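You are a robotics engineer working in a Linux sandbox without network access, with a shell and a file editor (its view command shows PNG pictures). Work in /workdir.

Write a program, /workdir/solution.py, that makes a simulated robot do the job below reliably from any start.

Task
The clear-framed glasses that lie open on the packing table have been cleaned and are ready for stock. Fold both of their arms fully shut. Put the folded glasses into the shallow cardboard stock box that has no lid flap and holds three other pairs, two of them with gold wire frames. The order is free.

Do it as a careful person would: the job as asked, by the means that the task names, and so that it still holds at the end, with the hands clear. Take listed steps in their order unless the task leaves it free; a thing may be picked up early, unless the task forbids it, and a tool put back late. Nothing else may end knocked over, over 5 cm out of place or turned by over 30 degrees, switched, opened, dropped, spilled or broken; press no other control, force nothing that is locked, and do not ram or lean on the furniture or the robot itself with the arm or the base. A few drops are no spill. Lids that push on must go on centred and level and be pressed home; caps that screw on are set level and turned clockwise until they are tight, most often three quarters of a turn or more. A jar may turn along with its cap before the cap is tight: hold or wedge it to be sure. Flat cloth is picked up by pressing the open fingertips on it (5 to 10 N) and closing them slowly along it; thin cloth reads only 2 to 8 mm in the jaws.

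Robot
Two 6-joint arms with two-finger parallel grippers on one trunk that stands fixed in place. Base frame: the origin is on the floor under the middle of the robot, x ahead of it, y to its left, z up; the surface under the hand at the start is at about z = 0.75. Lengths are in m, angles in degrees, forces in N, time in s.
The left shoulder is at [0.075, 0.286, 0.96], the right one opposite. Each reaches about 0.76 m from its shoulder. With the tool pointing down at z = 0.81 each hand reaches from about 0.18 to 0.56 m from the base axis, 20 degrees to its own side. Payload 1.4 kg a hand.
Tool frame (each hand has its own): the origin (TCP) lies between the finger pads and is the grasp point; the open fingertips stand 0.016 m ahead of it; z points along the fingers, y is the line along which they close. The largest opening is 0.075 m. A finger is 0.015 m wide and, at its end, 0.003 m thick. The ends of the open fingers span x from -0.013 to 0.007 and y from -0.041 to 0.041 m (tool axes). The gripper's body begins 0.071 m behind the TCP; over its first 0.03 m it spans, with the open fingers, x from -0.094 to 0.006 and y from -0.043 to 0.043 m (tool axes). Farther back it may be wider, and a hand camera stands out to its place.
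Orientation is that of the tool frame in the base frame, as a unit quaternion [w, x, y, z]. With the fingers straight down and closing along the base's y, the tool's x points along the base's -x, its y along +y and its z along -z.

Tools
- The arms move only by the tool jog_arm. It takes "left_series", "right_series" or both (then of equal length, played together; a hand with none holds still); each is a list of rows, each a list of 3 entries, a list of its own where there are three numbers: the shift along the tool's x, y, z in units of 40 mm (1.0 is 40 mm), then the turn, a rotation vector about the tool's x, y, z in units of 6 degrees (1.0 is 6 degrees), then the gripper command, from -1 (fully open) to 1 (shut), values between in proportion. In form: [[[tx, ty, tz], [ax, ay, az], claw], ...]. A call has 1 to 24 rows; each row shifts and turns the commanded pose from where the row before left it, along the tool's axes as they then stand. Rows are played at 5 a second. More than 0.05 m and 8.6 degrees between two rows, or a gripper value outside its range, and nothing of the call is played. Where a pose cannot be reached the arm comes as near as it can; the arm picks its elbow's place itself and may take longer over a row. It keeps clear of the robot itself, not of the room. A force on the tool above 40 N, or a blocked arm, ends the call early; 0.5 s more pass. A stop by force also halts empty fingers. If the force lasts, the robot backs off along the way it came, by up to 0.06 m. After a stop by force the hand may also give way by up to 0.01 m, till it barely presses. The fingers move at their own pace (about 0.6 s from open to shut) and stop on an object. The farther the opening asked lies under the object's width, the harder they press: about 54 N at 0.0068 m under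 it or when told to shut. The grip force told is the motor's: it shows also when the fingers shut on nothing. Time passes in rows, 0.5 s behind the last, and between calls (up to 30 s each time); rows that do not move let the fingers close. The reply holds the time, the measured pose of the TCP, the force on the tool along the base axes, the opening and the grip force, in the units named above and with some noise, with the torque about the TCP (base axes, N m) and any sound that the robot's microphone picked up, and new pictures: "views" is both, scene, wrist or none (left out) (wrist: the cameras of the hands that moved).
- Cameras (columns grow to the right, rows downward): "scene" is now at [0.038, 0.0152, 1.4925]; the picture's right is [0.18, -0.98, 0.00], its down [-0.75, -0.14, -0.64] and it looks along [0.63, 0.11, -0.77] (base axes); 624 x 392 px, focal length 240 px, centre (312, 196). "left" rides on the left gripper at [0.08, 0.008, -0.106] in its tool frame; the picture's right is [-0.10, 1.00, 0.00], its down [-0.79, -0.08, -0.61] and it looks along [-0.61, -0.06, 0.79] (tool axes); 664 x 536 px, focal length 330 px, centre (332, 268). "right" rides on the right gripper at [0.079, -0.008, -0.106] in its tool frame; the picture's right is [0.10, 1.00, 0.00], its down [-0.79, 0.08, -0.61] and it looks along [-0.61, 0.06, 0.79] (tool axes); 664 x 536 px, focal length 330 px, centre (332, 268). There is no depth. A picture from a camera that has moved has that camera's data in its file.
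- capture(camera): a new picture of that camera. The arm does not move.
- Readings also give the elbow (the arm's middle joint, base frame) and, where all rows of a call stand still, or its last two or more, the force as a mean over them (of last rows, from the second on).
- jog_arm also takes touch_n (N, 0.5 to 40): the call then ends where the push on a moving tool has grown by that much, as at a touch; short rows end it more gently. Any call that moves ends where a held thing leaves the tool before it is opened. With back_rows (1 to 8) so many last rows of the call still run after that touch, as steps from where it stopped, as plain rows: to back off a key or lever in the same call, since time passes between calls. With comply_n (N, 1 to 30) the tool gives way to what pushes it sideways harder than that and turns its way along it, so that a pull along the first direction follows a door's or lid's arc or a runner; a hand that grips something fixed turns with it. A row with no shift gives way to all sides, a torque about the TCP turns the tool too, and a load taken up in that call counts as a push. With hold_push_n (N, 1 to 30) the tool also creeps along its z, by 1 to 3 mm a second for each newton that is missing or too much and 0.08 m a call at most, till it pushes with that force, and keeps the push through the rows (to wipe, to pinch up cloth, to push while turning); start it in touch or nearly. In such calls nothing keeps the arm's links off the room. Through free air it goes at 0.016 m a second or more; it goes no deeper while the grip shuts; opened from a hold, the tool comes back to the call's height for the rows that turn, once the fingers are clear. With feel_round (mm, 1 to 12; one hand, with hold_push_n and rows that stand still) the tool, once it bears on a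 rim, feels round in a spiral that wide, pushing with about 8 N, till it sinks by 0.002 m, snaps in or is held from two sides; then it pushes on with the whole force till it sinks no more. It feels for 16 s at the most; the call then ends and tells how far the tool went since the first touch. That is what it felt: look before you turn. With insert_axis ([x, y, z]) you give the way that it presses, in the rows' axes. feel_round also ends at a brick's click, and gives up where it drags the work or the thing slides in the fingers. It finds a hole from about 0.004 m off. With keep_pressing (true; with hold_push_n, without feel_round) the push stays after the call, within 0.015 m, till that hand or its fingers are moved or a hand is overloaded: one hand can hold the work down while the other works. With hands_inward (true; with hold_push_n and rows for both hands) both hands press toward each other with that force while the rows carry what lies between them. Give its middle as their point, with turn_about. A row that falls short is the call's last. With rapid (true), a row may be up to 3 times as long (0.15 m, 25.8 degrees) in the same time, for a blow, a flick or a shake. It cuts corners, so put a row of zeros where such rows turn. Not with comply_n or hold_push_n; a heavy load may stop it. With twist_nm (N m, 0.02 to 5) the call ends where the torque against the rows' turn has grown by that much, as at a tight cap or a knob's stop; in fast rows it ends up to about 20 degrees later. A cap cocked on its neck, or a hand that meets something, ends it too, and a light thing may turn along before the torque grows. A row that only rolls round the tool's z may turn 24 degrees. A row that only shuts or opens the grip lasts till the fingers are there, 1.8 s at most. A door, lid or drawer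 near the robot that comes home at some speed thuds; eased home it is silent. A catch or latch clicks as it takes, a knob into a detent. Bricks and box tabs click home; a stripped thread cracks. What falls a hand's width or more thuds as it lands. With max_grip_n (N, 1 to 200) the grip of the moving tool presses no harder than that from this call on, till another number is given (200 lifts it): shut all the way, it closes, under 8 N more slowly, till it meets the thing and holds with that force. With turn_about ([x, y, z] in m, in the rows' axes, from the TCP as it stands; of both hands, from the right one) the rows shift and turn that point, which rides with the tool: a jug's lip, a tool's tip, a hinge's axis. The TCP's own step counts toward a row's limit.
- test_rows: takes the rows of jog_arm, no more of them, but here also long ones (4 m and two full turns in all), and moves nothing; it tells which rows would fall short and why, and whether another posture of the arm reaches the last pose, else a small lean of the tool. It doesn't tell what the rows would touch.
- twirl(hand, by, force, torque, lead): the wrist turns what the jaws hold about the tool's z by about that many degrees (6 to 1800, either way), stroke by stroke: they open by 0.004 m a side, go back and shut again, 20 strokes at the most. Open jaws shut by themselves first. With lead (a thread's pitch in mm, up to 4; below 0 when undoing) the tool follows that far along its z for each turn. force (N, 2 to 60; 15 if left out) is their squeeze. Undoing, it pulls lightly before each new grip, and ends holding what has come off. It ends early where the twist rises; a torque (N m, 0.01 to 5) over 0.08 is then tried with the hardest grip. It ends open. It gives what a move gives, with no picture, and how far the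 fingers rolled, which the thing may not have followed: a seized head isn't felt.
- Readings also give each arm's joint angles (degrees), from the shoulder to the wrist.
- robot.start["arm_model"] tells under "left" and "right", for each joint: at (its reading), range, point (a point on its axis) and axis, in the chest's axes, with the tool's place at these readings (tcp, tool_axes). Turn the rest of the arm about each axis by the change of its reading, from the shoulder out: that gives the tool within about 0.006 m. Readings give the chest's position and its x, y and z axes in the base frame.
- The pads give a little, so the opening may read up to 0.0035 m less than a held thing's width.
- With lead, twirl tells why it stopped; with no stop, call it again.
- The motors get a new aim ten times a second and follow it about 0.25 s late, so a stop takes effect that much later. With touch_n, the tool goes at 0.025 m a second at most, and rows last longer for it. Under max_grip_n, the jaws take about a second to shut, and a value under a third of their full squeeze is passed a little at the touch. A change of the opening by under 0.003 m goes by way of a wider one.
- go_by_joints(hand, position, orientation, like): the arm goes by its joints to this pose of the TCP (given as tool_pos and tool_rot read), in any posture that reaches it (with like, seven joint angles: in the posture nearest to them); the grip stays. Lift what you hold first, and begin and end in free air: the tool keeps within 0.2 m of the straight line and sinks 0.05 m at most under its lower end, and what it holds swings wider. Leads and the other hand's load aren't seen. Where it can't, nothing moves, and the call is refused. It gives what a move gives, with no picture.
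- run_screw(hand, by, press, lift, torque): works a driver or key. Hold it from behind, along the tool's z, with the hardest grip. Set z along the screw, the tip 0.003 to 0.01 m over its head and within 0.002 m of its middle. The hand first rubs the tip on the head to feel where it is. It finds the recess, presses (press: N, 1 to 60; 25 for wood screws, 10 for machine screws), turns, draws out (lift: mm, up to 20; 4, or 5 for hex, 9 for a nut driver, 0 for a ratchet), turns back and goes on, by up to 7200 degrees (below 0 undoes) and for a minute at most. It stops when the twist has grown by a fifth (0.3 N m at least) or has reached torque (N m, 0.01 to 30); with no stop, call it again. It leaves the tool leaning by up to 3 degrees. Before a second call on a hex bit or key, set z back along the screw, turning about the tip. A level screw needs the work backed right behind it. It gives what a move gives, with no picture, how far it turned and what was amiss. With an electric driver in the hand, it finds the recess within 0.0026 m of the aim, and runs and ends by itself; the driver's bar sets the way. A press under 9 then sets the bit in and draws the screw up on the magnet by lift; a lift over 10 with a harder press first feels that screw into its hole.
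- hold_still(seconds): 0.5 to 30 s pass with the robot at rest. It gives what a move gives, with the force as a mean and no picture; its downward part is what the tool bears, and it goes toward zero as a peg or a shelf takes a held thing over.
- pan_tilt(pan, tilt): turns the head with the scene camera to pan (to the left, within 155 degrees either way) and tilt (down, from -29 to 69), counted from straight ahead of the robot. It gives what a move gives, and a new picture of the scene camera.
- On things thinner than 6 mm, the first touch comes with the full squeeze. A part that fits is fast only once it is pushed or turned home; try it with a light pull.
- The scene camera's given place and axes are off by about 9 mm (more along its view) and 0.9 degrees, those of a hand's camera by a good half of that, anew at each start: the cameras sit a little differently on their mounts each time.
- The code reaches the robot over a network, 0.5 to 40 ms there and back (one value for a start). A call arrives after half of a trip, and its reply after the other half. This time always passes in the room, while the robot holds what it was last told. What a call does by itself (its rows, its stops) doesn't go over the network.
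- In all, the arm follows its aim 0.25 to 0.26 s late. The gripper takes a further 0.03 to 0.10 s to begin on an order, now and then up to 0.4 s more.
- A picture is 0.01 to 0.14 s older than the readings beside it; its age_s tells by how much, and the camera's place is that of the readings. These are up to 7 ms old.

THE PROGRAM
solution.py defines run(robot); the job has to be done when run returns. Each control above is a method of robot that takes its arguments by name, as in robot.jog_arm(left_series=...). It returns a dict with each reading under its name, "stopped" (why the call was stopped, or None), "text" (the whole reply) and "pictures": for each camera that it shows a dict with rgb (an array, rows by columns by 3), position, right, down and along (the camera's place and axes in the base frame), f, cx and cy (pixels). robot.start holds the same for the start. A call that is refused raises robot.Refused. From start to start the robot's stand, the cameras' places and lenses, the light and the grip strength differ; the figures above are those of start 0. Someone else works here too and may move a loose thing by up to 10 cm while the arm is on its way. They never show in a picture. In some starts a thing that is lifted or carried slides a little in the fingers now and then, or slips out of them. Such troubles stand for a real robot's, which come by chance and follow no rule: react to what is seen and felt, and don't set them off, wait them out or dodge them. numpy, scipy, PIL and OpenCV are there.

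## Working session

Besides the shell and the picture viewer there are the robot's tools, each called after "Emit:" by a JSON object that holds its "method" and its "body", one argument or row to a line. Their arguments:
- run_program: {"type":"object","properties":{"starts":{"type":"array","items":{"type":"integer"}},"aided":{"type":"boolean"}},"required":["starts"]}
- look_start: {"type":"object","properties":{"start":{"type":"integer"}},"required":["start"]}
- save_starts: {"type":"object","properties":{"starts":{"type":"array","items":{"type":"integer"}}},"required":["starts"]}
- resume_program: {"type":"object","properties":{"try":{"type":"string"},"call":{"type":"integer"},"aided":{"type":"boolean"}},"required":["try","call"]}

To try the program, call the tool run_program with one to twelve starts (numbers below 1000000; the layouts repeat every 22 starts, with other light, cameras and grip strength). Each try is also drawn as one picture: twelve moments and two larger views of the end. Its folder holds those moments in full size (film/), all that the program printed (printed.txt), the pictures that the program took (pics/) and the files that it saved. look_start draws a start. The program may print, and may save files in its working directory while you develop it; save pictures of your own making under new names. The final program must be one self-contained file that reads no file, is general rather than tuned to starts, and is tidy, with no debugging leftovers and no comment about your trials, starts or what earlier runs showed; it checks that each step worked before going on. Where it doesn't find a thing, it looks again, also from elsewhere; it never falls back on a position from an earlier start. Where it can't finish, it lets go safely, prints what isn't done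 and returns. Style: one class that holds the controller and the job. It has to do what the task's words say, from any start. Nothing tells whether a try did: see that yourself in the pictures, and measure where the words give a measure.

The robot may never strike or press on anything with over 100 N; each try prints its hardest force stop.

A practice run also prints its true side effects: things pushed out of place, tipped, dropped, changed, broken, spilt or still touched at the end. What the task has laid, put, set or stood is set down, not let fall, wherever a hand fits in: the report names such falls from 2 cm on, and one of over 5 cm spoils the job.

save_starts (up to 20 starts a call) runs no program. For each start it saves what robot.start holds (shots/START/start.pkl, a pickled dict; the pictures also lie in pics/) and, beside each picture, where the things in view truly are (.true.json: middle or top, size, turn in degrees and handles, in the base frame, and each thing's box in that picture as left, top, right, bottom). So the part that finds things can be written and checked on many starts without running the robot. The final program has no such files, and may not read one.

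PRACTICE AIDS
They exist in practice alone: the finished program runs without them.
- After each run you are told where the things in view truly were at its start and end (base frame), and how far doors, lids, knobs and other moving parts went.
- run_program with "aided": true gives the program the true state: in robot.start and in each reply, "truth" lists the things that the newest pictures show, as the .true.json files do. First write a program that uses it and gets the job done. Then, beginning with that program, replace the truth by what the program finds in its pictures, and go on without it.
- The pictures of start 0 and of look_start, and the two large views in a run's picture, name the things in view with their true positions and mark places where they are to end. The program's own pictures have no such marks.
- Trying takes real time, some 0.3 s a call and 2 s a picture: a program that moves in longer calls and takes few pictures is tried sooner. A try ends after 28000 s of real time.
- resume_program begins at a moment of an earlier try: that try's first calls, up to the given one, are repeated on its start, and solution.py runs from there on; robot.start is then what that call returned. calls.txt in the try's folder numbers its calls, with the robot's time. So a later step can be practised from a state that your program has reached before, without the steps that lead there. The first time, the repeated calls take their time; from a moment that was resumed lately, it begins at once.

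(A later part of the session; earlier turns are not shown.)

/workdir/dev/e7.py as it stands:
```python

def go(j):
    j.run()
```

Emit:
{"method": "resume_program", "body": {
  "try": "023_start6",
  "call": 168,
  "aided": true
}}

```text
start 6: the program ran to its end; ended at 266 s after 93 calls; force stops 0; side effects: clear glasses is still touched; picture: runs/027_start6/film.png
truly, at the start (base frame, m): right temple arm middle [0.489, 0.003, 0.758], turned to 0.5 degrees (shut 88.0, open 0.0); left temple arm middle [0.406, -0.093, 0.757], turned to 4.0 degrees (shut 85.0, open 0.0); clear glasses middle [0.498, -0.089, 0.773], turned -129.0 degrees; left stock box top [0.623, 0.156, 0.753], turned -135.0 degrees; gold wire glasses middle [0.565, 0.214, 0.766], turned -133.0 degrees; left temple arm middle [0.57, 0.204, 0.755], turned to 85.0 degrees (shut 85.0, open 0.0); right temple arm middle [0.576, 0.212, 0.761], turned to 87.6 degrees (shut 88.0, open 0.0); gold pilot sunglasses middle [0.615, 0.165, 0.766], turned -137.0 degrees; left stock box middle [0.623, 0.156, 0.779], turned -135.0 degrees
truly, at the end (base frame, m): right temple arm middle [0.404, -0.125, 0.827], turned to 86.6 degrees (shut 88.0, open 0.0); left temple arm middle [0.408, -0.133, 0.819], turned to 82.7 degrees (shut 85.0, open 0.0); clear glasses middle [0.399, -0.134, 0.833], turned -63.0 degrees; left stock box top [0.623, 0.156, 0.753], turned -135.0 degrees; cutting mat middle [0.597, -0.335, 0.751], turned -135.0 degrees; corner tab middle [0.712, -0.052, 0.804], turned to 0.0 degrees (shut 0.0, open 90.0); corner tab middle [0.714, -0.051, 0.807], turned to 5.0 degrees (shut 0.0, open 90.0); gold pilot sunglasses middle [0.615, 0.165, 0.766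], turned -137.0 degrees; left stock box middle [0.623, 0.156, 0.779], turned -135.0 degrees; brown oval glasses middle [0.664, 0.115, 0.766], turned -135.0 degrees; clear plastic bag middle [0.388, -0.479, 0.758], its own corners [[0.327, -0.385, 0.759], [0.277, -0.462, 0.762], [0.452, -0.576, 0.753], [0.503, -0.5, 0.759]], 100% lying open; left temple arm middle [0.668, 0.106, 0.755], turned to 85.0 degrees (shut 85.0, open 0.0); clear plastic bag middle [0.406, -0.458, 0.753], its own corners [[0.356, -0.358, 0.755], [0.298, -0.429, 0.751], [0.461, -0.562, 0.751], [0.519, -0.491, 0.755]], 100% lying open; clear plastic bag middle [0.39, -0.48, 0.755], its own corners [[0.316, -0.397, 0.754], [0.28, -0.48, 0.764], [0.47, -0.566, 0.753], [0.507, -0.482, 0.759]], 100% lying open; black lens cloth middle [0.55, -0.411, 0.754], its own corners [[0.536, -0.321, 0.752], [0.557, -0.398, 0.753], [0.553, -0.494, 0.769], [0.558, -0.417, 0.753]], 73% lying open; clear plastic bag middle [0.412, -0.508, 0.761], its own corners [[0.329, -0.434, 0.761], [0.302, -0.521, 0.765], [0.501, -0.584, 0.761], [0.529, -0.497, 0.762]], 100% lying open
truly, parts that move: right temple arm turns from 88 (shut) to 0 (open) degrees: 0.5 at the start, 0.5 to 0.5 on the way, 0.5 at the end; left temple arm turns from 85 (shut) to 0 (open) degrees: 4 at the start, 4 to 4 on the way, 4 at the end; left temple arm turns from 85 (shut) to 0 (open) degrees: 85 at the start, 85 to 85 on the way, 85 at the end; right temple arm turns from 88 (shut) to 0 (open) degrees: 87.6 at the start, 87.6 to 87.6 on the way, 87.6 at the end; right temple arm turns from 88 (shut) to 0 (open) degrees: 87.6 at the start, 87.6 to 87.6 on the way, 87.6 at the end; left temple arm turns from 85 (shut) to 0 (open) degrees: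 85 at the start, 85 to 85 on the way, 85 at the end; corner tab turns from 0 (shut) to 90 (open) degrees: 0 at the start, 0 to 0 on the way, 0 at the end; corner tab turns from 0 (shut) to 90 (open) degrees: 5 at the start, 5 to 5 on the way, 5 at the end
```

```bash
cd /workdir && sed 's/  */ /g' runs/027_start6/log.txt | cut -c1-120
```

```text
 jaws left p[ 0.3824 -0.1034 0.7748] err[ 0.1 0.9 -2. ] [ 0.2 0.1 -0.3] lead[0. 0. 0.] F[-1.7, 1.9, 0.5] w0.046 g27.1 
before [1] t187.8 rel[ 22. -33. -12.] z0.763 y-58.0 t5 w0.046 g27.2
dz0.05 None [2] t190.2 rel[ 22. -32. -14.] z0.795 y-58.0 t6 w0.046 g26.7
dz0.04 None [3] t192.5 rel[ 23. -32. -14.] z0.834 y-58.0 t6 w0.046 g27.3
dz-0.07 None [4] t195.1 rel[ 22. -32. -12.] z0.783 y-58.0 t5 w0.046 g27.2
dz0.07 None [5] t197.7 rel[ 22. -32. -15.] z0.832 y-58.0 t7 w0.046 g27.4
dz-0.07 None [6] t200.4 rel[ 22. -32. -13.] z0.783 y-58.0 t5 w0.046 g27.4
dz0.07 None [7] t203.0 rel[ 22. -33. -15.] z0.832 y-58.0 t7 w0.046 g27.0
dz-0.07 None [8] t205.6 rel[ 22. -33. -12.] z0.784 y-58.0 t5 w0.046 g27.4
dz0.07 None [9] t208.3 rel[ 22. -32. -15.] z0.833 y-58.0 t7 w0.046 g26.7
dz-0.07 None [10] t210.9 rel[ 23. -32. -12.] z0.783 y-58.0 t5 w0.046 g27.3
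dz0.07 None [11] t213.6 rel[ 22. -32. -14.] z0.834 y-58.0 t6 w0.046 g27.1
dz-0.07 None [12] t216.2 rel[ 22. -32. -13.] z0.783 y-58.0 t5 w0.046 g26.9
dz0.07 None [13] t218.8 rel[ 21. -34. -15.] z0.832 y-63.0 t7 w0.0448 g27.2
dz-0.07 None [14] t221.4 rel[ 21. -34. -13.] z0.782 y-63.0 t5 w0.0448 g27.9
dz0.07 None [15] t224.1 rel[ 20. -34. -15.] z0.833 y-63.0 t7 w0.0448 g27.7
dz-0.07 None [16] t226.7 rel[ 20. -36. -12.] z0.783 y-63.0 t5 w0.0448 g27.3
dz0.07 None [17] t229.4 rel[ 20. -35. -15.] z0.831 y-63.0 t7 w0.0448 g27.1
dz-0.07 None [18] t232.0 rel[ 20. -35. -12.] z0.784 y-63.0 t5 w0.0448 g27.9
dz0.07 None [19] t234.6 rel[ 20. -35. -15.] z0.831 y-63.0 t7 w0.0448 g27.8
dz-0.07 None [20] t237.3 rel[ 20. -35. -12.] z0.783 y-63.0 t6 w0.0448 g27.8
dz0.07 None [21] t239.9 rel[ 20. -34. -15.] z0.832 y-63.0 t7 w0.0448 g27.1
dz-0.07 None [22] t242.5 rel[ 21. -35. -13.] z0.782 y-63.0 t5 w0.0448 g27.5
dz0.07 None [23] t245.2 rel[ 20. -35. -15.] z0.832 y-63.0 t7 w0.0448 g27.9
dz-0.07 None [24] t247.8 rel[ 20. -35. -13.] z0.782 y-63.0 t5 w0.0448 g27.7
dz0.07 None [25] t250.4 rel[ 21. -34. -15.] z0.832 y-63.0 t7 w0.0448 g27.1
dz-0.07 None [26] t253.1 rel[ 21. -35. -12.] z0.784 y-63.0 t5 w0.0448 g27.9
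dz0.07 None [27] t255.7 rel[ 20. -35. -15.] z0.834 y-63.0 t7 w0.0448 g27.0
dz-0.07 None [28] t258.3 rel[ 20. -35. -13.] z0.783 y-63.0 t5 w0.0448 g27.7
dz0.07 None [29] t261.0 rel[ 20. -34. -15.] z0.831 y-63.0 t7 w0.0448 g27.6
dz-0.07 None [30] t263.6 rel[ 20. -35. -13.] z0.783 y-63.0 t6 w0.0448 g27.4
dz0.07 None [31] t266.2 rel[ 20. -35. -15.] z0.833 y-63.0 t7 w0.0448 g27.3
```

```bash
cd /workdir && wc -l src/*.py dev/dbg.py dev/e7.py && cat src/a_head.py src/b_vision.py
```

```text
  159 src/a_head.py
  281 src/b_vision.py
  204 src/c_arms.py
  380 src/d_job.py
   83 dev/dbg.py
    3 dev/e7.py
 1110 total
"""Fold the clear-framed glasses and put them into the open stock box."""
import itertools
from collections import namedtuple

import cv2
import numpy as np
from scipy.ndimage import map_coordinates
from scipy.optimize import least_squares
from scipy.spatial.transform import Rotation

HANDS = ("left", "right")
SIDE_OF = {"left": 1, "right": -1}
TABLE_Z = 0.75
UP = np.array([0.0, 0.0, 1.0])
JAW_SPAN = 0.075
GRIP_FORCE = 15
JOINTS = [0, 1, 3, 4, 5, 6]
JOINT_LAG = np.array([0.18, 0.68, 0.3, 0.15, 0.22, 0.2])    # degrees that a moving joint trails its command
EASY_BEND, LEAST_BEND = 48.0, 30.0      # degrees of the elbow: a straighter arm is hard to steer
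TIP = np.array([0.001, 0.0, 0.016])     # the fingertips in the tool frame
FINGER_EDGE = 0.007                     # tool x of the fingers' straight edge
# Outermost points of the open hand: fingers, body and camera.
HAND_POINTS = np.array([[x, side * y, z] for side in (-1, 1) for x, y, z in (
    (0.0, 0.038, 0.016), (0.007, 0.044, -0.015), (-0.025, 0.044, -0.015), (0.007, 0.052, -0.04), (-0.045, 0.052, -0.04),
    (0.007, 0.06, -0.07), (-0.09, 0.05, -0.07), (0.1, 0.022, -0.11))])

# Hand cameras: place and axes (right, down, along) in the left tool's frame; the right one is its mirror image.
CAMERA_PLACE = np.array([0.0795, 0.0077, -0.106])
CAMERA_AXES = np.array([[-0.097, 0.995, 0.0], [-0.787, -0.077, -0.612], [-0.609, -0.060, 0.791]])
# The open fingers in the left hand's picture: each apex in the tool frame, and the outline below it in pixels.
FINGER_APEX = np.array([[0.0065, -0.0391, 0.016], [0.0065, 0.0391, 0.016]])
FINGER_OUTLINE = (
    [(-32, 40), (-24, 30), (-17, 20), (-9.7, 10), (-3.2, 1), (0, 0), (3.4, 1.3), (6.3, 10), (9.2, 20), (10, 30)],
    [(-4.4, 30), (-5.2, 20), (-4.5, 10), (-3.8, 1.3), (0, 0), (2.7, 1), (10.2, 10), (18.7, 20), (27, 30), (37, 40)])

# The glasses' own frame: origin between the hinges, x from the left hinge to the right one,
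# y back along the open arms, z along the hinge pins toward the lower edge of the lenses.
HINGE_X = 0.0673
SIDES = np.array([-1, 1])
SHUT = np.array([85.0, 88.0])
NEARLY_SHUT = SHUT - 4                  # as near to shut as the cameras can tell
RIM = 1e-3 * np.array([
    [59.5, -6.4, 12.7], [56.8, -6.7, 21.9], [51.3, -7.3, 29.5], [43.4, -8.0, 34.1], [34.5, -8.7, 35.7],
    [25.6, -9.2, 34.4], [17.8, -9.6, 29.4], [12.7, -9.7, 21.7], [9.6, -9.8, 12.7], [9.9, -9.8, 2.5],
    [16.4, -9.6, -5.5], [26.1, -9.2, -7.7], [34.5, -8.7, -7.5], [43.1, -8.1, -8.1], [52.7, -7.2, -5.5],
    [58.8, -6.5, 2.6], [59.5, -6.4, 12.7]])
BRIDGE = 1e-3 * np.array([[-6, -10.7, 3.7], [-2, -10.7, 2.8], [2, -10.7, 2.8], [6, -10.7, 3.7]])
END_PIECE = 1e-3 * np.array([[61.5, -6.2, 0.5], [65.5, -5.2, 0.2], [67.0, -2.5, 0]])
TEMPLE = 1e-3 * np.array([[0.5, 6, 0], [0.3, 69, 0], [-0.1, 81, 0.2], [-0.7, 93, 2.7], [-1.1, 105, 8.0],
                          [-1.4, 117, 16.0], [-1.6, 128, 25.5]])

# The box's own frame: origin on the table under its middle, x along its length.
BOX_HALF = np.array([0.125, 0.083])
BOX_HEIGHT = 0.058
BOX_WALL = 0.006
STOCK_HEIGHT = 0.027                    # the pairs that lie in it reach this high
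BERTH = (0.015, 0.031)                  # the glasses go this far from its middle, toward the near end and side

Pose = namedtuple("Pose", "p R")
Camera = namedtuple("Camera", "rgb p R f centre tool opening")
Sighting = namedtuple("Sighting", "pose folds support score")
BoxSighting = namedtuple("BoxSighting", "pose support score")


class Trouble(Exception):
    """A step could not be done."""


def turn(axis, degrees):
    return Rotation.from_rotvec(np.radians(degrees) * np.asarray(axis, float)).as_matrix()


def heading(degrees):
    return np.array([np.cos(np.radians(degrees)), np.sin(np.radians(degrees)), 0.0])


def azimuth(vector):
    return float(np.degrees(np.arctan2(vector[1], vector[0])))


def wrap(degrees):
    return (degrees + 180.0) % 360.0 - 180.0


def rotvec(R):
    return Rotation.from_matrix(R).as_rotvec()


def pointing(yaw, lean=0.0, toward=None):
    """Tool axes with the fingers down and the camera facing `yaw`, then leant so that the tips point `toward`."""
    toward = yaw if toward is None else toward
    return turn(heading(toward - 90), lean) @ turn(UP, yaw) @ np.diag([-1.0, 1.0, -1.0])


def apply(pose, points):
    return np.asarray(points) @ pose.R.T + pose.p


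def compose(a, b):
    return Pose(apply(a, b.p), a.R @ b.R)


def inverse(pose):
    return Pose(-pose.R.T @ pose.p, pose.R.T)


def shifted(pose, by):
    return Pose(pose.p + by, pose.R)


def level(pose):
    """The pose brought down on the table, with only its yaw kept."""
    return Pose(np.r_[pose.p[:2], TABLE_Z], turn(UP, azimuth(pose.R[:, 0])))


def resample(line, count):
    """Evenly spaced points on a polyline, and its direction at each."""
    line = np.asarray(line, float)
    run_ = np.r_[0, np.cumsum(np.linalg.norm(np.diff(line, axis=0), axis=1))]
    at = (np.arange(2 * count + 1) / (2 * count)) * run_[-1]
    dense = np.stack([np.interp(at, run_, column) for column in line.T], axis=1)
    along = dense[2::2] - dense[:-2:2]
    return dense[1::2], along / np.linalg.norm(along, axis=1, keepdims=True)


def project(camera, points):
    local = (np.asarray(points) - camera.p) @ camera.R
    return camera.f * local[..., :2] / np.maximum(local[..., 2:], 0.01) + camera.centre


def back_project(camera, pixels, height):
    pixels = np.asarray(pixels, float)
    rays = np.concatenate([(pixels - camera.centre) / camera.f, np.ones(pixels.shape[:-1] + (1,))], -1) @ camera.R.T
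    return camera.p + rays * (height - camera.p[2]) / np.minimum(rays[..., 2:], -1e-3)


def sample(image, pixels, order=1):
    return map_coordinates(image, [pixels[..., 1], pixels[..., 0]], order=order)


def temple_points(points, side, fold, origin=1.0):
    """Points of an arm of the glasses, folded by so many degrees, in the glasses' frame."""
    return (np.asarray(points) @ turn(UP, fold).T + [origin * HINGE_X, 0, 0]) * [side, 1, 1]


FRONT_POINTS, FRONT_ALONG = (np.vstack(part) for part in zip(
    resample(RIM * [-1, 1, 1], 28), resample(RIM, 28), resample(BRIDGE, 3),
    resample(END_PIECE * [-1, 1, 1], 3), resample(END_PIECE, 3)))
TEMPLE_POINTS, TEMPLE_ALONG = resample(TEMPLE, 24)
PART = np.r_[np.zeros(len(FRONT_POINTS), int), np.ones(24, int), np.full(24, 2)]


def wire(folds):
    """The whole wire model: points and directions."""
    points = [temple_points(TEMPLE_POINTS, side, fold) for side, fold in zip(SIDES, folds)]
    along = [temple_points(TEMPLE_ALONG, side, fold, 0.0) for side, fold in zip(SIDES, folds)]
    return np.vstack([FRONT_POINTS] + points), np.vstack([FRONT_ALONG] + along)


FOLD_CHOICES = np.arange(0.0, 89.0, 2.75)
FOLDED_TEMPLES = np.array([[temple_points(TEMPLE_POINTS[1::2], side, fold) for fold in FOLD_CHOICES] for side in SIDES])


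def resting(face, folds):
    """The glasses on the table at zero yaw: standing upside down (face 0), lenses up (1) or lenses down (-1)."""
    if face:
        return Pose(np.array([0, 0, 0.0075 if face > 0 else 0.0125]), turn([0, 1, 0], -4 * (face > 0)) @ turn([1, 0, 0], -85 if face > 0 else 90))
    lean = np.interp(min(folds), (0, 45, 70, 80, 85), (5.8, 7.0, 11.0, 19.0, 30.0))
    return Pose(np.array([0, 0, 0.0095 - 0.00017 * lean]), turn([1, 0, 0], -lean))


def facing(pose):
    """1 if the lenses look up, -1 if down, 0 if the glasses stand."""
    return int(np.round(-0.7 * pose.R[2, 1]))


def visible(camera, points):
    """Which points are in the picture and not behind the fingers that the camera rides on."""
    pixels = project(camera, points)
    inside = ((pixels > 2) & (pixels < np.array(camera.rgb.shape[1::-1]) - 3)).all(axis=-1)
    if camera.tool is None:
        return inside
    eye, local = apply(inverse(camera.tool), camera.p), apply(inverse(camera.tool), points)
    share = (eye[0] - FINGER_EDGE) / np.maximum(eye[0] - local[..., 0], 1e-6)
    crossing = eye + share[..., None] * (local - eye)
    up, out = TIP[2] - crossing[..., 2], np.abs(crossing[..., 1]) - camera.opening / 2
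    return inside & ~((share < 1) & (up > -0.002) & (out < 0.005 + 0.3 * up) & ((out > -0.004) | (up > 0.07)))


def warmth(camera):
    """How much more red than blue the picture is: 0 for grey things, 0.5 and more for cardboard and gold."""
    colour = np.log(cv2.GaussianBlur(camera.rgb.astype(np.float32), (0, 0), 1.0) + 10.0)
    red = colour[..., 0] - colour[..., 2]
    grey = (np.abs(red) < 0.3) & (colour.max(axis=2) < np.log(120)) & (colour.max(axis=2) > np.log(45))
    return red - (np.median(red[grey]) if grey.any() else 0.0)


def pale_lines(camera, distance):
    """0..1 where something thin and colourless is paler than its surroundings, smoothed to peak along its middle."""
    scale = camera.f / distance
    grey = np.log(cv2.GaussianBlur(camera.rgb.min(axis=2).astype(np.float32), (0, 0), 0.6) + 12.0)
    size = 2 * int(round(0.007 * scale)) + 3
    rise = cv2.morphologyEx(grey, cv2.MORPH_TOPHAT, cv2.getStructuringElement(cv2.MORPH_ELLIPSE, (size, size)))
    lines = np.clip((rise - 0.14) / 0.3, 0, 1)
    if camera.tool is not None:
        lines *= np.clip((0.38 - warmth(camera)) / 0.15, 0, 1)
    return cv2.GaussianBlur(lines, (0, 0), max(0.0013 * scale, 0.5))


def line_evidence(lines, scale):
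    """The pale lines made wider, and counted against clutter, for coarse searches."""
    size = 2 * int(round(0.001 * scale + 0.3)) + 1
    wide = cv2.GaussianBlur(cv2.dilate(lines, np.ones((size, size))), (0, 0), max(0.002 * scale, 0.6))
    return wide - cv2.GaussianBlur(wide, (0, 0), 0.012 * scale)


def grid(centre, half, step):
    offsets = np.arange(-half, half + step / 2, step)
    x, y = np.meshgrid(centre[0] + offsets, centre[1] + offsets)
    return np.stack([x.ravel(), y.ravel(), np.full(x.size, centre[2])], axis=1)


def nudged(pose, change):
    """The pose shifted by the first three numbers and turned by the next three (degrees)."""
    return Pose(pose.p + change[:3], Rotation.from_rotvec(np.radians(change[3:6])).as_matrix() @ pose.R)


def picture_normals(camera, points, along):
    at = project(camera, points)
    tangent = project(camera, points + 1e-3 * along) - at
    return at, tangent[:, ::-1] * [-1, 1] / (np.linalg.norm(tangent, axis=1, keepdims=True) + 1e-9)


def pull(pixels, x, target, normal, usable, noise):
    """Robust steps on the unit-free unknowns x that bring pixels(x) onto their targets along the normals."""
    for _ in range(3):
        now = pixels(x)
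        miss = ((now - target) * normal).sum(axis=1)
        slope = np.stack([((pixels(x + 0.01 * e) - now) * normal).sum(axis=1) / 0.01 for e in np.eye(len(x))], axis=1)
        weight = usable / (noise ** 2 + miss ** 2) / 4
        x = x - np.linalg.solve(slope.T @ (weight[:, None] * slope) + np.eye(len(x)), slope.T @ (weight * miss) + x)
    return x


def fit_glasses(camera, lines, pose, folds, spread, reaches=(7, 5, 3.5, 2.5, 2)):
    """Pull the wire model onto the pale lines. `spread` is the doubt in place (m), axes and folds (degrees)."""
    doubt = np.repeat(spread, (3, 3, 2))
    scale = camera.f / np.linalg.norm(pose.p - camera.p)

    def model(x):
        return nudged(pose, x * doubt), np.clip(folds + (x * doubt)[6:], -5, SHUT + 3)

    def pixels(x):
        moved, angles = model(x)
        return project(camera, apply(moved, wire(angles)[0]))

    x = np.zeros(8)
    for reach in reaches:
        moved, angles = model(x)
        points, along = wire(angles)
        points = apply(moved, points)
        at, normal = picture_normals(camera, points, along @ moved.R.T)
        steps = np.linspace(-1, 1, 41) * max(reach * 1e-3 * scale, 1.5)
        profile = sample(lines, at[:, None] + normal[:, None] * steps[:, None])
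        peak = (profile[:, 1:-1] >= profile[:, :-2]) & (profile[:, 1:-1] > profile[:, 2:]) & (profile[:, 1:-1] > 0.3)
        offset = steps[1:-1][np.where(peak, np.abs(steps[1:-1]), np.inf).argmin(axis=1)]
        shown = visible(camera, points)
        close = (np.linalg.norm(at[:, None] - at, axis=2) < 0.0048 * scale) & shown
        merged = (close & (np.linalg.norm(points[:, None] - points, axis=2) > 0.009)).any(axis=1)
        usable = shown * peak.any(axis=1) * np.where(merged, 0.1, 1.0)
        x = pull(pixels, x, at + normal * offset[:, None], normal, usable, max(0.00025 * reach * scale, 0.4))
    moved, angles = model(x)
    shown = visible(camera, apply(moved, wire(angles)[0]))
    on_line = sample(lines, pixels(x)) > 0.4
    support = [(on_line & shown)[PART == part].sum() / max(shown[PART == part].sum(), least)
               for part, least in enumerate((20, 5, 5))]
    covered = np.unique(np.round(pixels(x)[on_line & shown] / (0.004 * scale)), axis=0)
    return Sighting(moved, angles, np.array(support), len(covered) - 0.5 * (shown & ~on_line).sum())


def match_glasses(camera, trials, folds, spread):
    """The best fit of the glasses from trials of (axes, places); `folds` is what the arms are thought to be at."""
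    distance = np.linalg.norm(trials[0][1].mean(axis=0) - camera.p)
    lines = pale_lines(camera, distance)
    wide = line_evidence(lines, camera.f / distance)
    doubt = np.minimum(0.02 * ((FOLD_CHOICES - folds[:, None]) / spread[2]) ** 2, 0.15 if spread[2] > 4 else 9.0)
    found = []
    for R, places in trials:
        front = sample(wide, project(camera, places[:, None] + FRONT_POINTS[::2] @ R.T), 0).mean(axis=1)
        best = np.argsort(-front)[:50]
        arms = sample(wide, project(camera, places[best, None, None, None] + FOLDED_TEMPLES @ R.T), 0).mean(axis=3)
        score = front[best] + 0.5 * (arms - doubt).max(axis=2).sum(axis=1)
        i = score.argmax()
        found.append((score[i], Pose(places[best[i]], R), FOLD_CHOICES[(arms[i] - doubt).argmax(axis=1)]))
    found.sort(key=lambda entry: -entry[0])
    fits = [fit_glasses(camera, lines, *entry[1:], spread) for entry in found[:4]]
    best = max(fits, key=lambda fit: sample(lines, project(camera, apply(fit.pose, wire(fit.folds)[0]))).mean())
    return fit_glasses(camera, lines, best.pose, best.folds, spread, (3, 2, 2))


def trials_near(camera, pose, slack):
    """Poses within `slack` of this one, sideways and in depth as the camera sees it."""
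    ray = (pose.p - camera.p) / np.linalg.norm(pose.p - camera.p)
    shifts = grid(np.zeros(3), slack, 0.002)[:, :2] @ np.linalg.svd(ray[None])[2][1:]
    return [(pose.R, pose.p[None])] + [(turn(ray, roll) @ pose.R, pose.p + depth * ray + shifts)
                                       for depth in (-slack / 2, 0, slack / 2) for roll in (-4, 0, 4)]


def trials_in_grip(tool, held):
    """Poses that the glasses can take by sliding and turning between the pads."""
    shifts = grid(np.zeros(3), 0.014, 0.002)[:, [0, 2, 1]]
    turned = [compose(Pose(np.zeros(3), turn([0, 1, 0], angle)), held) for angle in range(-21, 22, 3)]
    return [(tool.R @ pose.R, apply(tool, pose.p + shifts)) for pose in turned]


def trials_on_table(rest, places, yaws):
    return [(turn(UP, yaw) @ rest.R, places + rest.p) for yaw in yaws]


def trials_in_box(box):
    """Poses of folded glasses that lie, more or less flat, on the pairs in the box."""
    places = grid(np.zeros(3), 0.07, 0.004)
    places = apply(box, places[np.abs(places[:, 1]) < 0.062] + (STOCK_HEIGHT + 0.008) * UP)
    return [(box.R @ turn(UP, yaw) @ turn([1, 0, 0], roll - 90 * face), places)
            for face in (1, -1) for yaw in range(0, 360, 8) for roll in (-30, -15, 0, 15, 30)]


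def box_walls(count=14):
    """For each wall of the box: its outward direction, and points along its foot."""
    for k in range(4):
        out, side = heading(90 * k), heading(90 * k + 90)
        yield out, BOX_HALF[k % 2] * out + np.linspace(-0.9, 0.9, count)[:, None] * BOX_HALF[1 - k % 2] * side


def box_distance(box, points):
    """How far outside the box's footprint these points lie."""
    return np.linalg.norm(np.maximum(np.abs(apply(inverse(box), points)[..., :2]) - BOX_HALF, 0), axis=-1)


def search_box(camera, places, yaws):
    """Where an outline of the box's size has cardboard inside and none outside, as a lid flap or a neighbour would give."""
    cardboard = np.clip((warmth(camera) - 0.2) / 0.2, 0, 1)
    found = []
    for yaw in yaws:
        R, score = turn(UP, yaw), 0.0
        for out, foot in box_walls(6):
            out, foot = R @ out, places[:, None] + foot @ R.T
            near = ((camera.p - foot) @ out > 0)[..., None]
            edge = np.where(near, foot, foot + BOX_HEIGHT * UP)
            inner, outer = edge + 0.008 * np.where(near, UP, -out), edge + 0.008 * out
            step = sample(cardboard, project(camera, inner), 0) - sample(cardboard, project(camera, outer), 0)
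            score = score + (step * visible(camera, outer)).mean(axis=1) / 4
        found += [(score[i], Pose(places[i], R)) for i in np.argsort(-score)[:1]]
    return [pose for _, pose in sorted(found, key=lambda entry: -entry[0])[:3]]


def fit_box(camera, bright, pose, spread, reaches):
    """Pull the box's edges onto steps in brightness: the rim is paler than both its sides, a wall than the table."""
    scale = camera.f / np.linalg.norm(pose.p - camera.p)
    edges = []
    for out, foot in box_walls():
        edges += [(foot + BOX_HEIGHT * UP, out, -out), (foot + BOX_HEIGHT * UP - BOX_WALL * out, out, out)]
        if (apply(inverse(pose), camera.p) - foot[0]) @ out > 0.01:
            edges.append((foot, out, UP))
    points = np.vstack([line for line, _, _ in edges])
    along = np.vstack([np.tile(np.cross(UP, out), (len(line), 1)) for line, out, _ in edges])
    paler = np.vstack([np.tile(side, (len(line), 1)) for line, _, side in edges])
    doubt, x = np.repeat(spread, 3), np.zeros(6)

    def pixels(x):
        return project(camera, apply(nudged(pose, x * doubt), points))

    for reach in reaches:
        moved = nudged(pose, x * doubt)
        at, normal = picture_normals(camera, apply(moved, points), along @ moved.R.T)
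        normal *= np.sign(((project(camera, apply(moved, points + 1e-3 * paler)) - at) * normal).sum(axis=1))[:, None]
        steps = np.linspace(-1, 1, 61) * max(reach * 1e-3 * scale, 1.5)
        spots, half = at[:, None] + normal[:, None] * steps[:, None], max(0.001 * scale, 0.8) * normal[:, None]
        rise = np.minimum(sample(bright, spots + half), sample(bright, spots + 2 * half)) - sample(bright, spots - half)
        best = (rise * (1 - 0.5 * (steps / steps[-1]) ** 2)).argmax(axis=1)
        shown = visible(camera, apply(moved, points))
        usable = shown & (rise[np.arange(len(at)), best] > 0.06)
        x = pull(pixels, x, at + normal * steps[best, None], normal, usable, max(0.0002 * reach * scale, 0.4))
    return BoxSighting(nudged(pose, x * doubt), usable.sum() / max(shown.sum(), 50), usable.sum() - (shown & ~usable).sum())


def match_box(camera, starts, spread, reaches=(24, 14, 8, 4, 2)):
    """The best fit of the box from these starting poses."""
    scale = camera.f / np.linalg.norm(starts[0].p - camera.p)
    bright = np.log(cv2.GaussianBlur(camera.rgb[..., 0].astype(np.float32), (0, 0), max(0.0006 * scale, 0.5)) + 10.0)
    return max((fit_box(camera, bright, pose, spread, reaches) for pose in starts), key=lambda fit: fit.score)


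def pinching(lean, end=-1):
    """The tool's pose in the glasses' frame when it holds a rim beside the bridge, leaning along the frame."""
    R = pointing(90 + 90 * end, lean)
    return Pose(np.array([0.014 * end, -0.0097, 0.009]) - R @ TIP, R)


def lying(face, end):
    """A frame in the middle of flat-lying glasses: z up, x from the lens at `end` toward the other one."""
    x, z = np.array([-end, 0, 0]), np.array([0, -face, 0])
    return Pose(np.array([0, -0.0087, 0.014]), np.c_[x, np.cross(z, x), z])


def clasping(lean, end, face):
    """The tool's pose in the glasses' frame when it spans the rim of one lens from above."""
    R = pointing(0, lean)
    corner = [-0.0375, 0, -0.012] if face > 0 else [-0.0365, 0, -0.005]
    return compose(lying(face, end), Pose(corner - R @ [FINGER_EDGE, 0, TIP[2]], R))


def above(grip, face, height):
    """A grip drawn back by `height` on its way in."""
    return shifted(grip, height * np.array([0, -face, 1 - abs(face)]))


def footing(glasses):
    """The frame on the table under the glasses."""
    return Pose(glasses.pose.p - resting(facing(glasses.pose), glasses.folds).p, turn(UP, azimuth(glasses.pose.R[:, 0])))


def toppler(y, height):
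    """The tool's pose, from the table under standing glasses, when both fingers overhang the lenses."""
    R = pointing(-90, 42)
    return Pose(np.array([0, y, height]) - R @ [FINGER_EDGE, 0, TIP[2]], R)


def pusher(side, fold):
    """The tool's pose in the glasses' frame when the straight edge of its shut fingers touches an arm from behind."""
    R = pointing(90 - 90 * side, 58, -90)
    return Pose(temple_points([0.0, 0.072, -0.0085], side, fold) - R @ [FINGER_EDGE, 0, TIP[2]], R)


# The glasses while they are folded, from the work spot; and the left tool between pushes, in their frame.
FOLDING = Pose(np.array([0, 0, 0.028]), turn([1, 0, 0], 10))
STANDBY = Pose(np.array([0, 0.17, 0.09]), pointing(-90, 50, -90))
FOLDING_GRIPS = [pinching(lean) for lean in (15, 20, 25, 30)]
```

```bash
cd /workdir && cat src/c_arms.py
```

```text
class Job:
    def __init__(self, robot):
        self.robot = robot
        self.reply = robot.start
        self.aim = {hand: self.tool(hand) for hand in HANDS}
        self.opening = {hand: min(self.reply[hand + "_width"], JAW_SPAN) for hand in HANDS}
        self.holder, self.held, self.grip_width, self.safe_place = None, None, 0.0, None
        self.box, self.folded = None, False
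        self.table = dict.fromkeys(HANDS, TABLE_Z)
        self.mount = {}
        for hand, mirror in zip(HANDS, (1, -1)):
            flip = np.array([1, mirror, 1])
            axes = (CAMERA_AXES * flip).T * [mirror, 1, 1]
            self.mount[hand] = Pose(CAMERA_PLACE * flip, Rotation.from_matrix(axes).as_matrix())

    # ---------------------------------------------------------------- the arms

    def tool(self, hand):
        w, x, y, z = self.reply[hand + "_tool_rot"]
        return Pose(np.array(self.reply[hand + "_tool_pos"]), Rotation.from_quat([x, y, z, w]).as_matrix())

    def joints(self, hand):
        return np.array(self.reply[hand + "_joint angles"])[JOINTS]

    def shoulder(self, hand):
        """The point of the table plane under the arm's first joint."""
        return np.r_[self.forward(hand, self.joints(hand))[1][0, :2], TABLE_Z]

    def forward(self, hand, joints):
        """The tool's pose at these joint angles, with each joint's point and axis."""
        arm = self.robot.start["arm_model"][hand]
        link = Pose(np.array(self.robot.start["chest position"]), np.array(self.robot.start["chest axes"]).T)
        points, axes = [], []
        for index, angle in zip(JOINTS, joints):
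            point, axis = np.array(arm["point"][index]), np.array(arm["axis"][index])
            points.append(apply(link, point))
            axes.append(link.R @ axis)
            R = turn(axis, angle - arm["at"][index])
            link = compose(link, Pose(point - R @ point, R))
        return compose(link, Pose(np.array(arm["tcp"]), np.array(arm["tool_axes"]).T)), np.array(points), np.array(axes)

    def solve(self, hand, pose, joints=None, margin=3.0):
        """Joint angles that give this pose and keep a margin to the limits, or None."""
        limits = np.array(self.robot.start["arm_model"][hand]["range"])[JOINTS] + [margin, -margin]
        limits[2, 0] = max(limits[2, 0], 19.0 + margin)
        if joints is None:
            joints = np.array(self.robot.start["arm_model"][hand]["at"])[JOINTS] * [0, 1, 1, 0.5, 1, 0]
        for _ in range(40):
            joints = np.clip(joints, limits[:, 0], limits[:, 1])
            now, points, axes = self.forward(hand, joints)
            miss = np.r_[pose.p - now.p, 0.2 * rotvec(pose.R @ now.R.T)]
            if np.linalg.norm(miss) < 3e-4:
                return joints
            slope = np.vstack([np.cross(axes, now.p - points).T, 0.2 * axes.T])
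            step = np.degrees(slope.T @ np.linalg.solve(slope @ slope.T + 1e-4 * np.eye(6), miss))
            joints = joints + step * min(1.0, 20.0 / np.abs(step).max())
        return None

    def bend(self, hand, *poses):
        """The least bend of the elbow among these poses, 0 if one is out of reach. A straight arm is hard to steer."""
        postures = [self.solve(hand, pose) for pose in poses]
        return min(0.0 if joints is None else joints[2] for joints in postures)

    @staticmethod
    def between(start, goal, step):
        spin = rotvec(goal.R @ start.R.T)
        count = int(max(np.linalg.norm(goal.p - start.p) / step, np.degrees(np.linalg.norm(spin)) / min(8, 400 * step))) + 1
        return [Pose(start.p + (goal.p - start.p) * k, Rotation.from_rotvec(spin * k).as_matrix() @ start.R)
                for k in np.arange(1, count + 1) / count]

    def plan(self, hand, start, waypoints, step):
        """Row-sized poses on straight lines through the waypoints, and the joint angles at each."""
        path, postures = [start], [self.joints(hand)]
        for goal in waypoints:
            path += self.between(path[-1], goal, step)
        for pose in path[1:]:
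            postures.append(self.solve(hand, pose, postures[-1], margin=0.0))
            if postures[-1] is None:
                raise Trouble(f"the {hand} hand cannot reach {np.round(pose.p, 3)}")
        return path[1:], postures[1:]

    def swing(self, hand, goal, step=0.035):
        """Row-sized poses of a free move in which all joints turn evenly."""
        start, end = self.solve(hand, self.aim[hand], self.joints(hand), margin=0.0), self.solve(hand, goal)
        if end is None:
            raise Trouble(f"the {hand} hand cannot reach {np.round(goal.p, 3)}")
        start = self.joints(hand) if start is None else start
        path = [self.aim[hand]]
        for share in np.linspace(0, 1, int(np.abs(end - start).max() / 4) + 2)[1:]:
            path += self.between(path[-1], self.forward(hand, start + share * (end - start))[0], step)
        return path[1:]

    def send(self, paths, **options):
        """Play paths of poses, one per hand. Returns why the arms stopped early, or None."""
        length = max(len(path) for path in paths.values())
        for first in range(0, length, 24):
            series, before = {}, dict(self.aim)
            for hand, path in paths.items():
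                rows = series[hand + "_series"] = []
                for index in range(first, min(first + 24, length)):
                    goal = path[min(index, len(path) - 1)]
                    step = compose(inverse(self.aim[hand]), goal)
                    claw = float(np.clip(1 - 2 * self.opening[hand] / JAW_SPAN, -1, 1))
                    rows.append([(step.p / 0.04).tolist(), (np.degrees(rotvec(step.R)) / 6).tolist(), claw])
                    self.aim[hand] = goal
            try:
                self.reply = self.robot.jog_arm(**series, **options)
            except self.robot.Refused as refusal:
                self.aim = before
                return str(refusal)
            if self.reply["stopped"]:
                for hand in paths:
                    self.aim[hand] = self.tool(hand)
                return self.reply["stopped"]
        return None

    def play(self, paths):
        stopped = self.send(paths)
        if stopped:
            raise Trouble(f"a move was stopped ({stopped})")

    def move(self, hand, *waypoints, step=0.02):
        self.play({hand: self.plan(hand, self.aim[hand], waypoints, step)[0]})

    def lead(self, hand, postures):
        """Command each joint ahead of these postures by as much as its friction holds it back."""
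        last = self.joints(hand)
        command = self.solve(hand, self.aim[hand], last, margin=-2.0)
        if command is None or np.abs(command - last).max() > 4 or np.linalg.norm(self.reply[hand + "_force"]) > 28:
            raise Trouble(f"something holds the {hand} hand back")
        ahead, poses = command - last, []
        for joints in postures:
            way = np.sign(joints - last) * (np.abs(joints - last) > 0.12)
            ahead = np.where((way != 0) & (way * ahead < 0.5 * JOINT_LAG), way * JOINT_LAG, ahead)
            poses.append(self.forward(hand, joints + ahead)[0])
            last = joints
        self.move(hand, *poses, step=0.04)

    def guide(self, hand, *waypoints, step=0.01, tolerance=0.0018):
        """An exact move, in short stretches, and then corrections by the least turn of the joints."""
        goal, postures = waypoints[-1], self.plan(hand, self.tool(hand), waypoints, step)[1]
        for first in range(0, len(postures), 3):
            self.lead(hand, postures[first:first + 3])
        for attempt in range(8):
            now = self.tool(hand)
            if np.linalg.norm(goal.p - now.p) < tolerance + 0.0002 * attempt:
                return
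            _, points, axes = self.forward(hand, self.joints(hand))
            slope = np.vstack([np.cross(axes, now.p - points).T, 0.1 * axes.T])
            miss = np.r_[goal.p - now.p, 0.1 * rotvec(goal.R @ now.R.T)]
            change = np.linalg.solve(slope.T @ slope + 1e-3 * np.eye(6), slope.T @ miss)
            self.lead(hand, [self.joints(hand) + np.degrees(change)])
        if np.linalg.norm(goal.p - self.tool(hand).p) > tolerance + 0.006:
            raise Trouble(f"the {hand} hand does not get to its place")

    def jaws(self, hand, opening, force=200):
        self.opening[hand] = opening
        self.send({hand: [self.aim[hand]]}, max_grip_n=force)
        return self.reply[hand + "_width"]

    # ---------------------------------------------------------------- the cameras

    @staticmethod
    def camera(picture, pose=None, tool=None, opening=0.0):
        pose = pose or Pose(np.array(picture["position"]), np.c_[picture["right"], picture["down"], picture["along"]])
        return Camera(np.asarray(picture["rgb"]), pose.p, pose.R, picture["f"],
                      np.array([picture["cx"], picture["cy"]]) - 0.5, tool, opening)

    def look(self, name):
        self.reply = self.robot.hold_still(seconds=0.5)
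        picture = self.robot.capture(camera=name)["pictures"][name]
        if name == "scene":
            return self.camera(picture)
        tool = self.tool(name)
        return self.camera(picture, compose(tool, self.mount[name]), tool, self.reply[name + "_width"])

    def calibrate(self, hand, camera):
        """Correct where the camera sits on the hand from where it shows the open fingertips."""
        mirror = 1 if hand == "left" else -1
        camera = camera._replace(p=self.mount[hand].p, R=self.mount[hand].R)
        colour = np.log(cv2.GaussianBlur(camera.rgb.astype(np.float32), (0, 0), 0.7) + 10.0)
        apexes, found = FINGER_APEX * [1, mirror, 1], []
        for apex, outline in zip(apexes, FINGER_OUTLINE):
            points, along = resample(np.array(outline) * [mirror, 1], 40)
            normal = 1.5 * along[:, ::-1] * [-1, 1]
            best = project(camera, apex)
            for half, step in ((32, 1.0), (1.5, 0.25)):
                spots = grid([*best, 0], half, step)[:, None, :2] + points
                edge = np.linalg.norm([sample(plane, spots + normal) - sample(plane, spots - normal)
                                       for plane in colour.transpose(2, 0, 1)], axis=0)
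                score = np.sqrt(edge).mean(axis=1)
                best = (spots - points)[score.argmax(), 0]
            if (edge[score.argmax()] > 0.15).mean() < 0.7:
                return False
            found.append(best)

        def mounted(x):
            return camera._replace(p=camera.p + 1e-3 * x[:3], R=camera.R @ turn(UP, x[3]))

        fit = least_squares(lambda x: (project(mounted(x), apexes) - found).ravel(), np.zeros(4)).x
        if np.linalg.norm(fit[:3]) > 18 or abs(fit[3]) > 3:
            return False
        self.mount[hand] = Pose(mounted(fit).p, mounted(fit).R)
        return True
```

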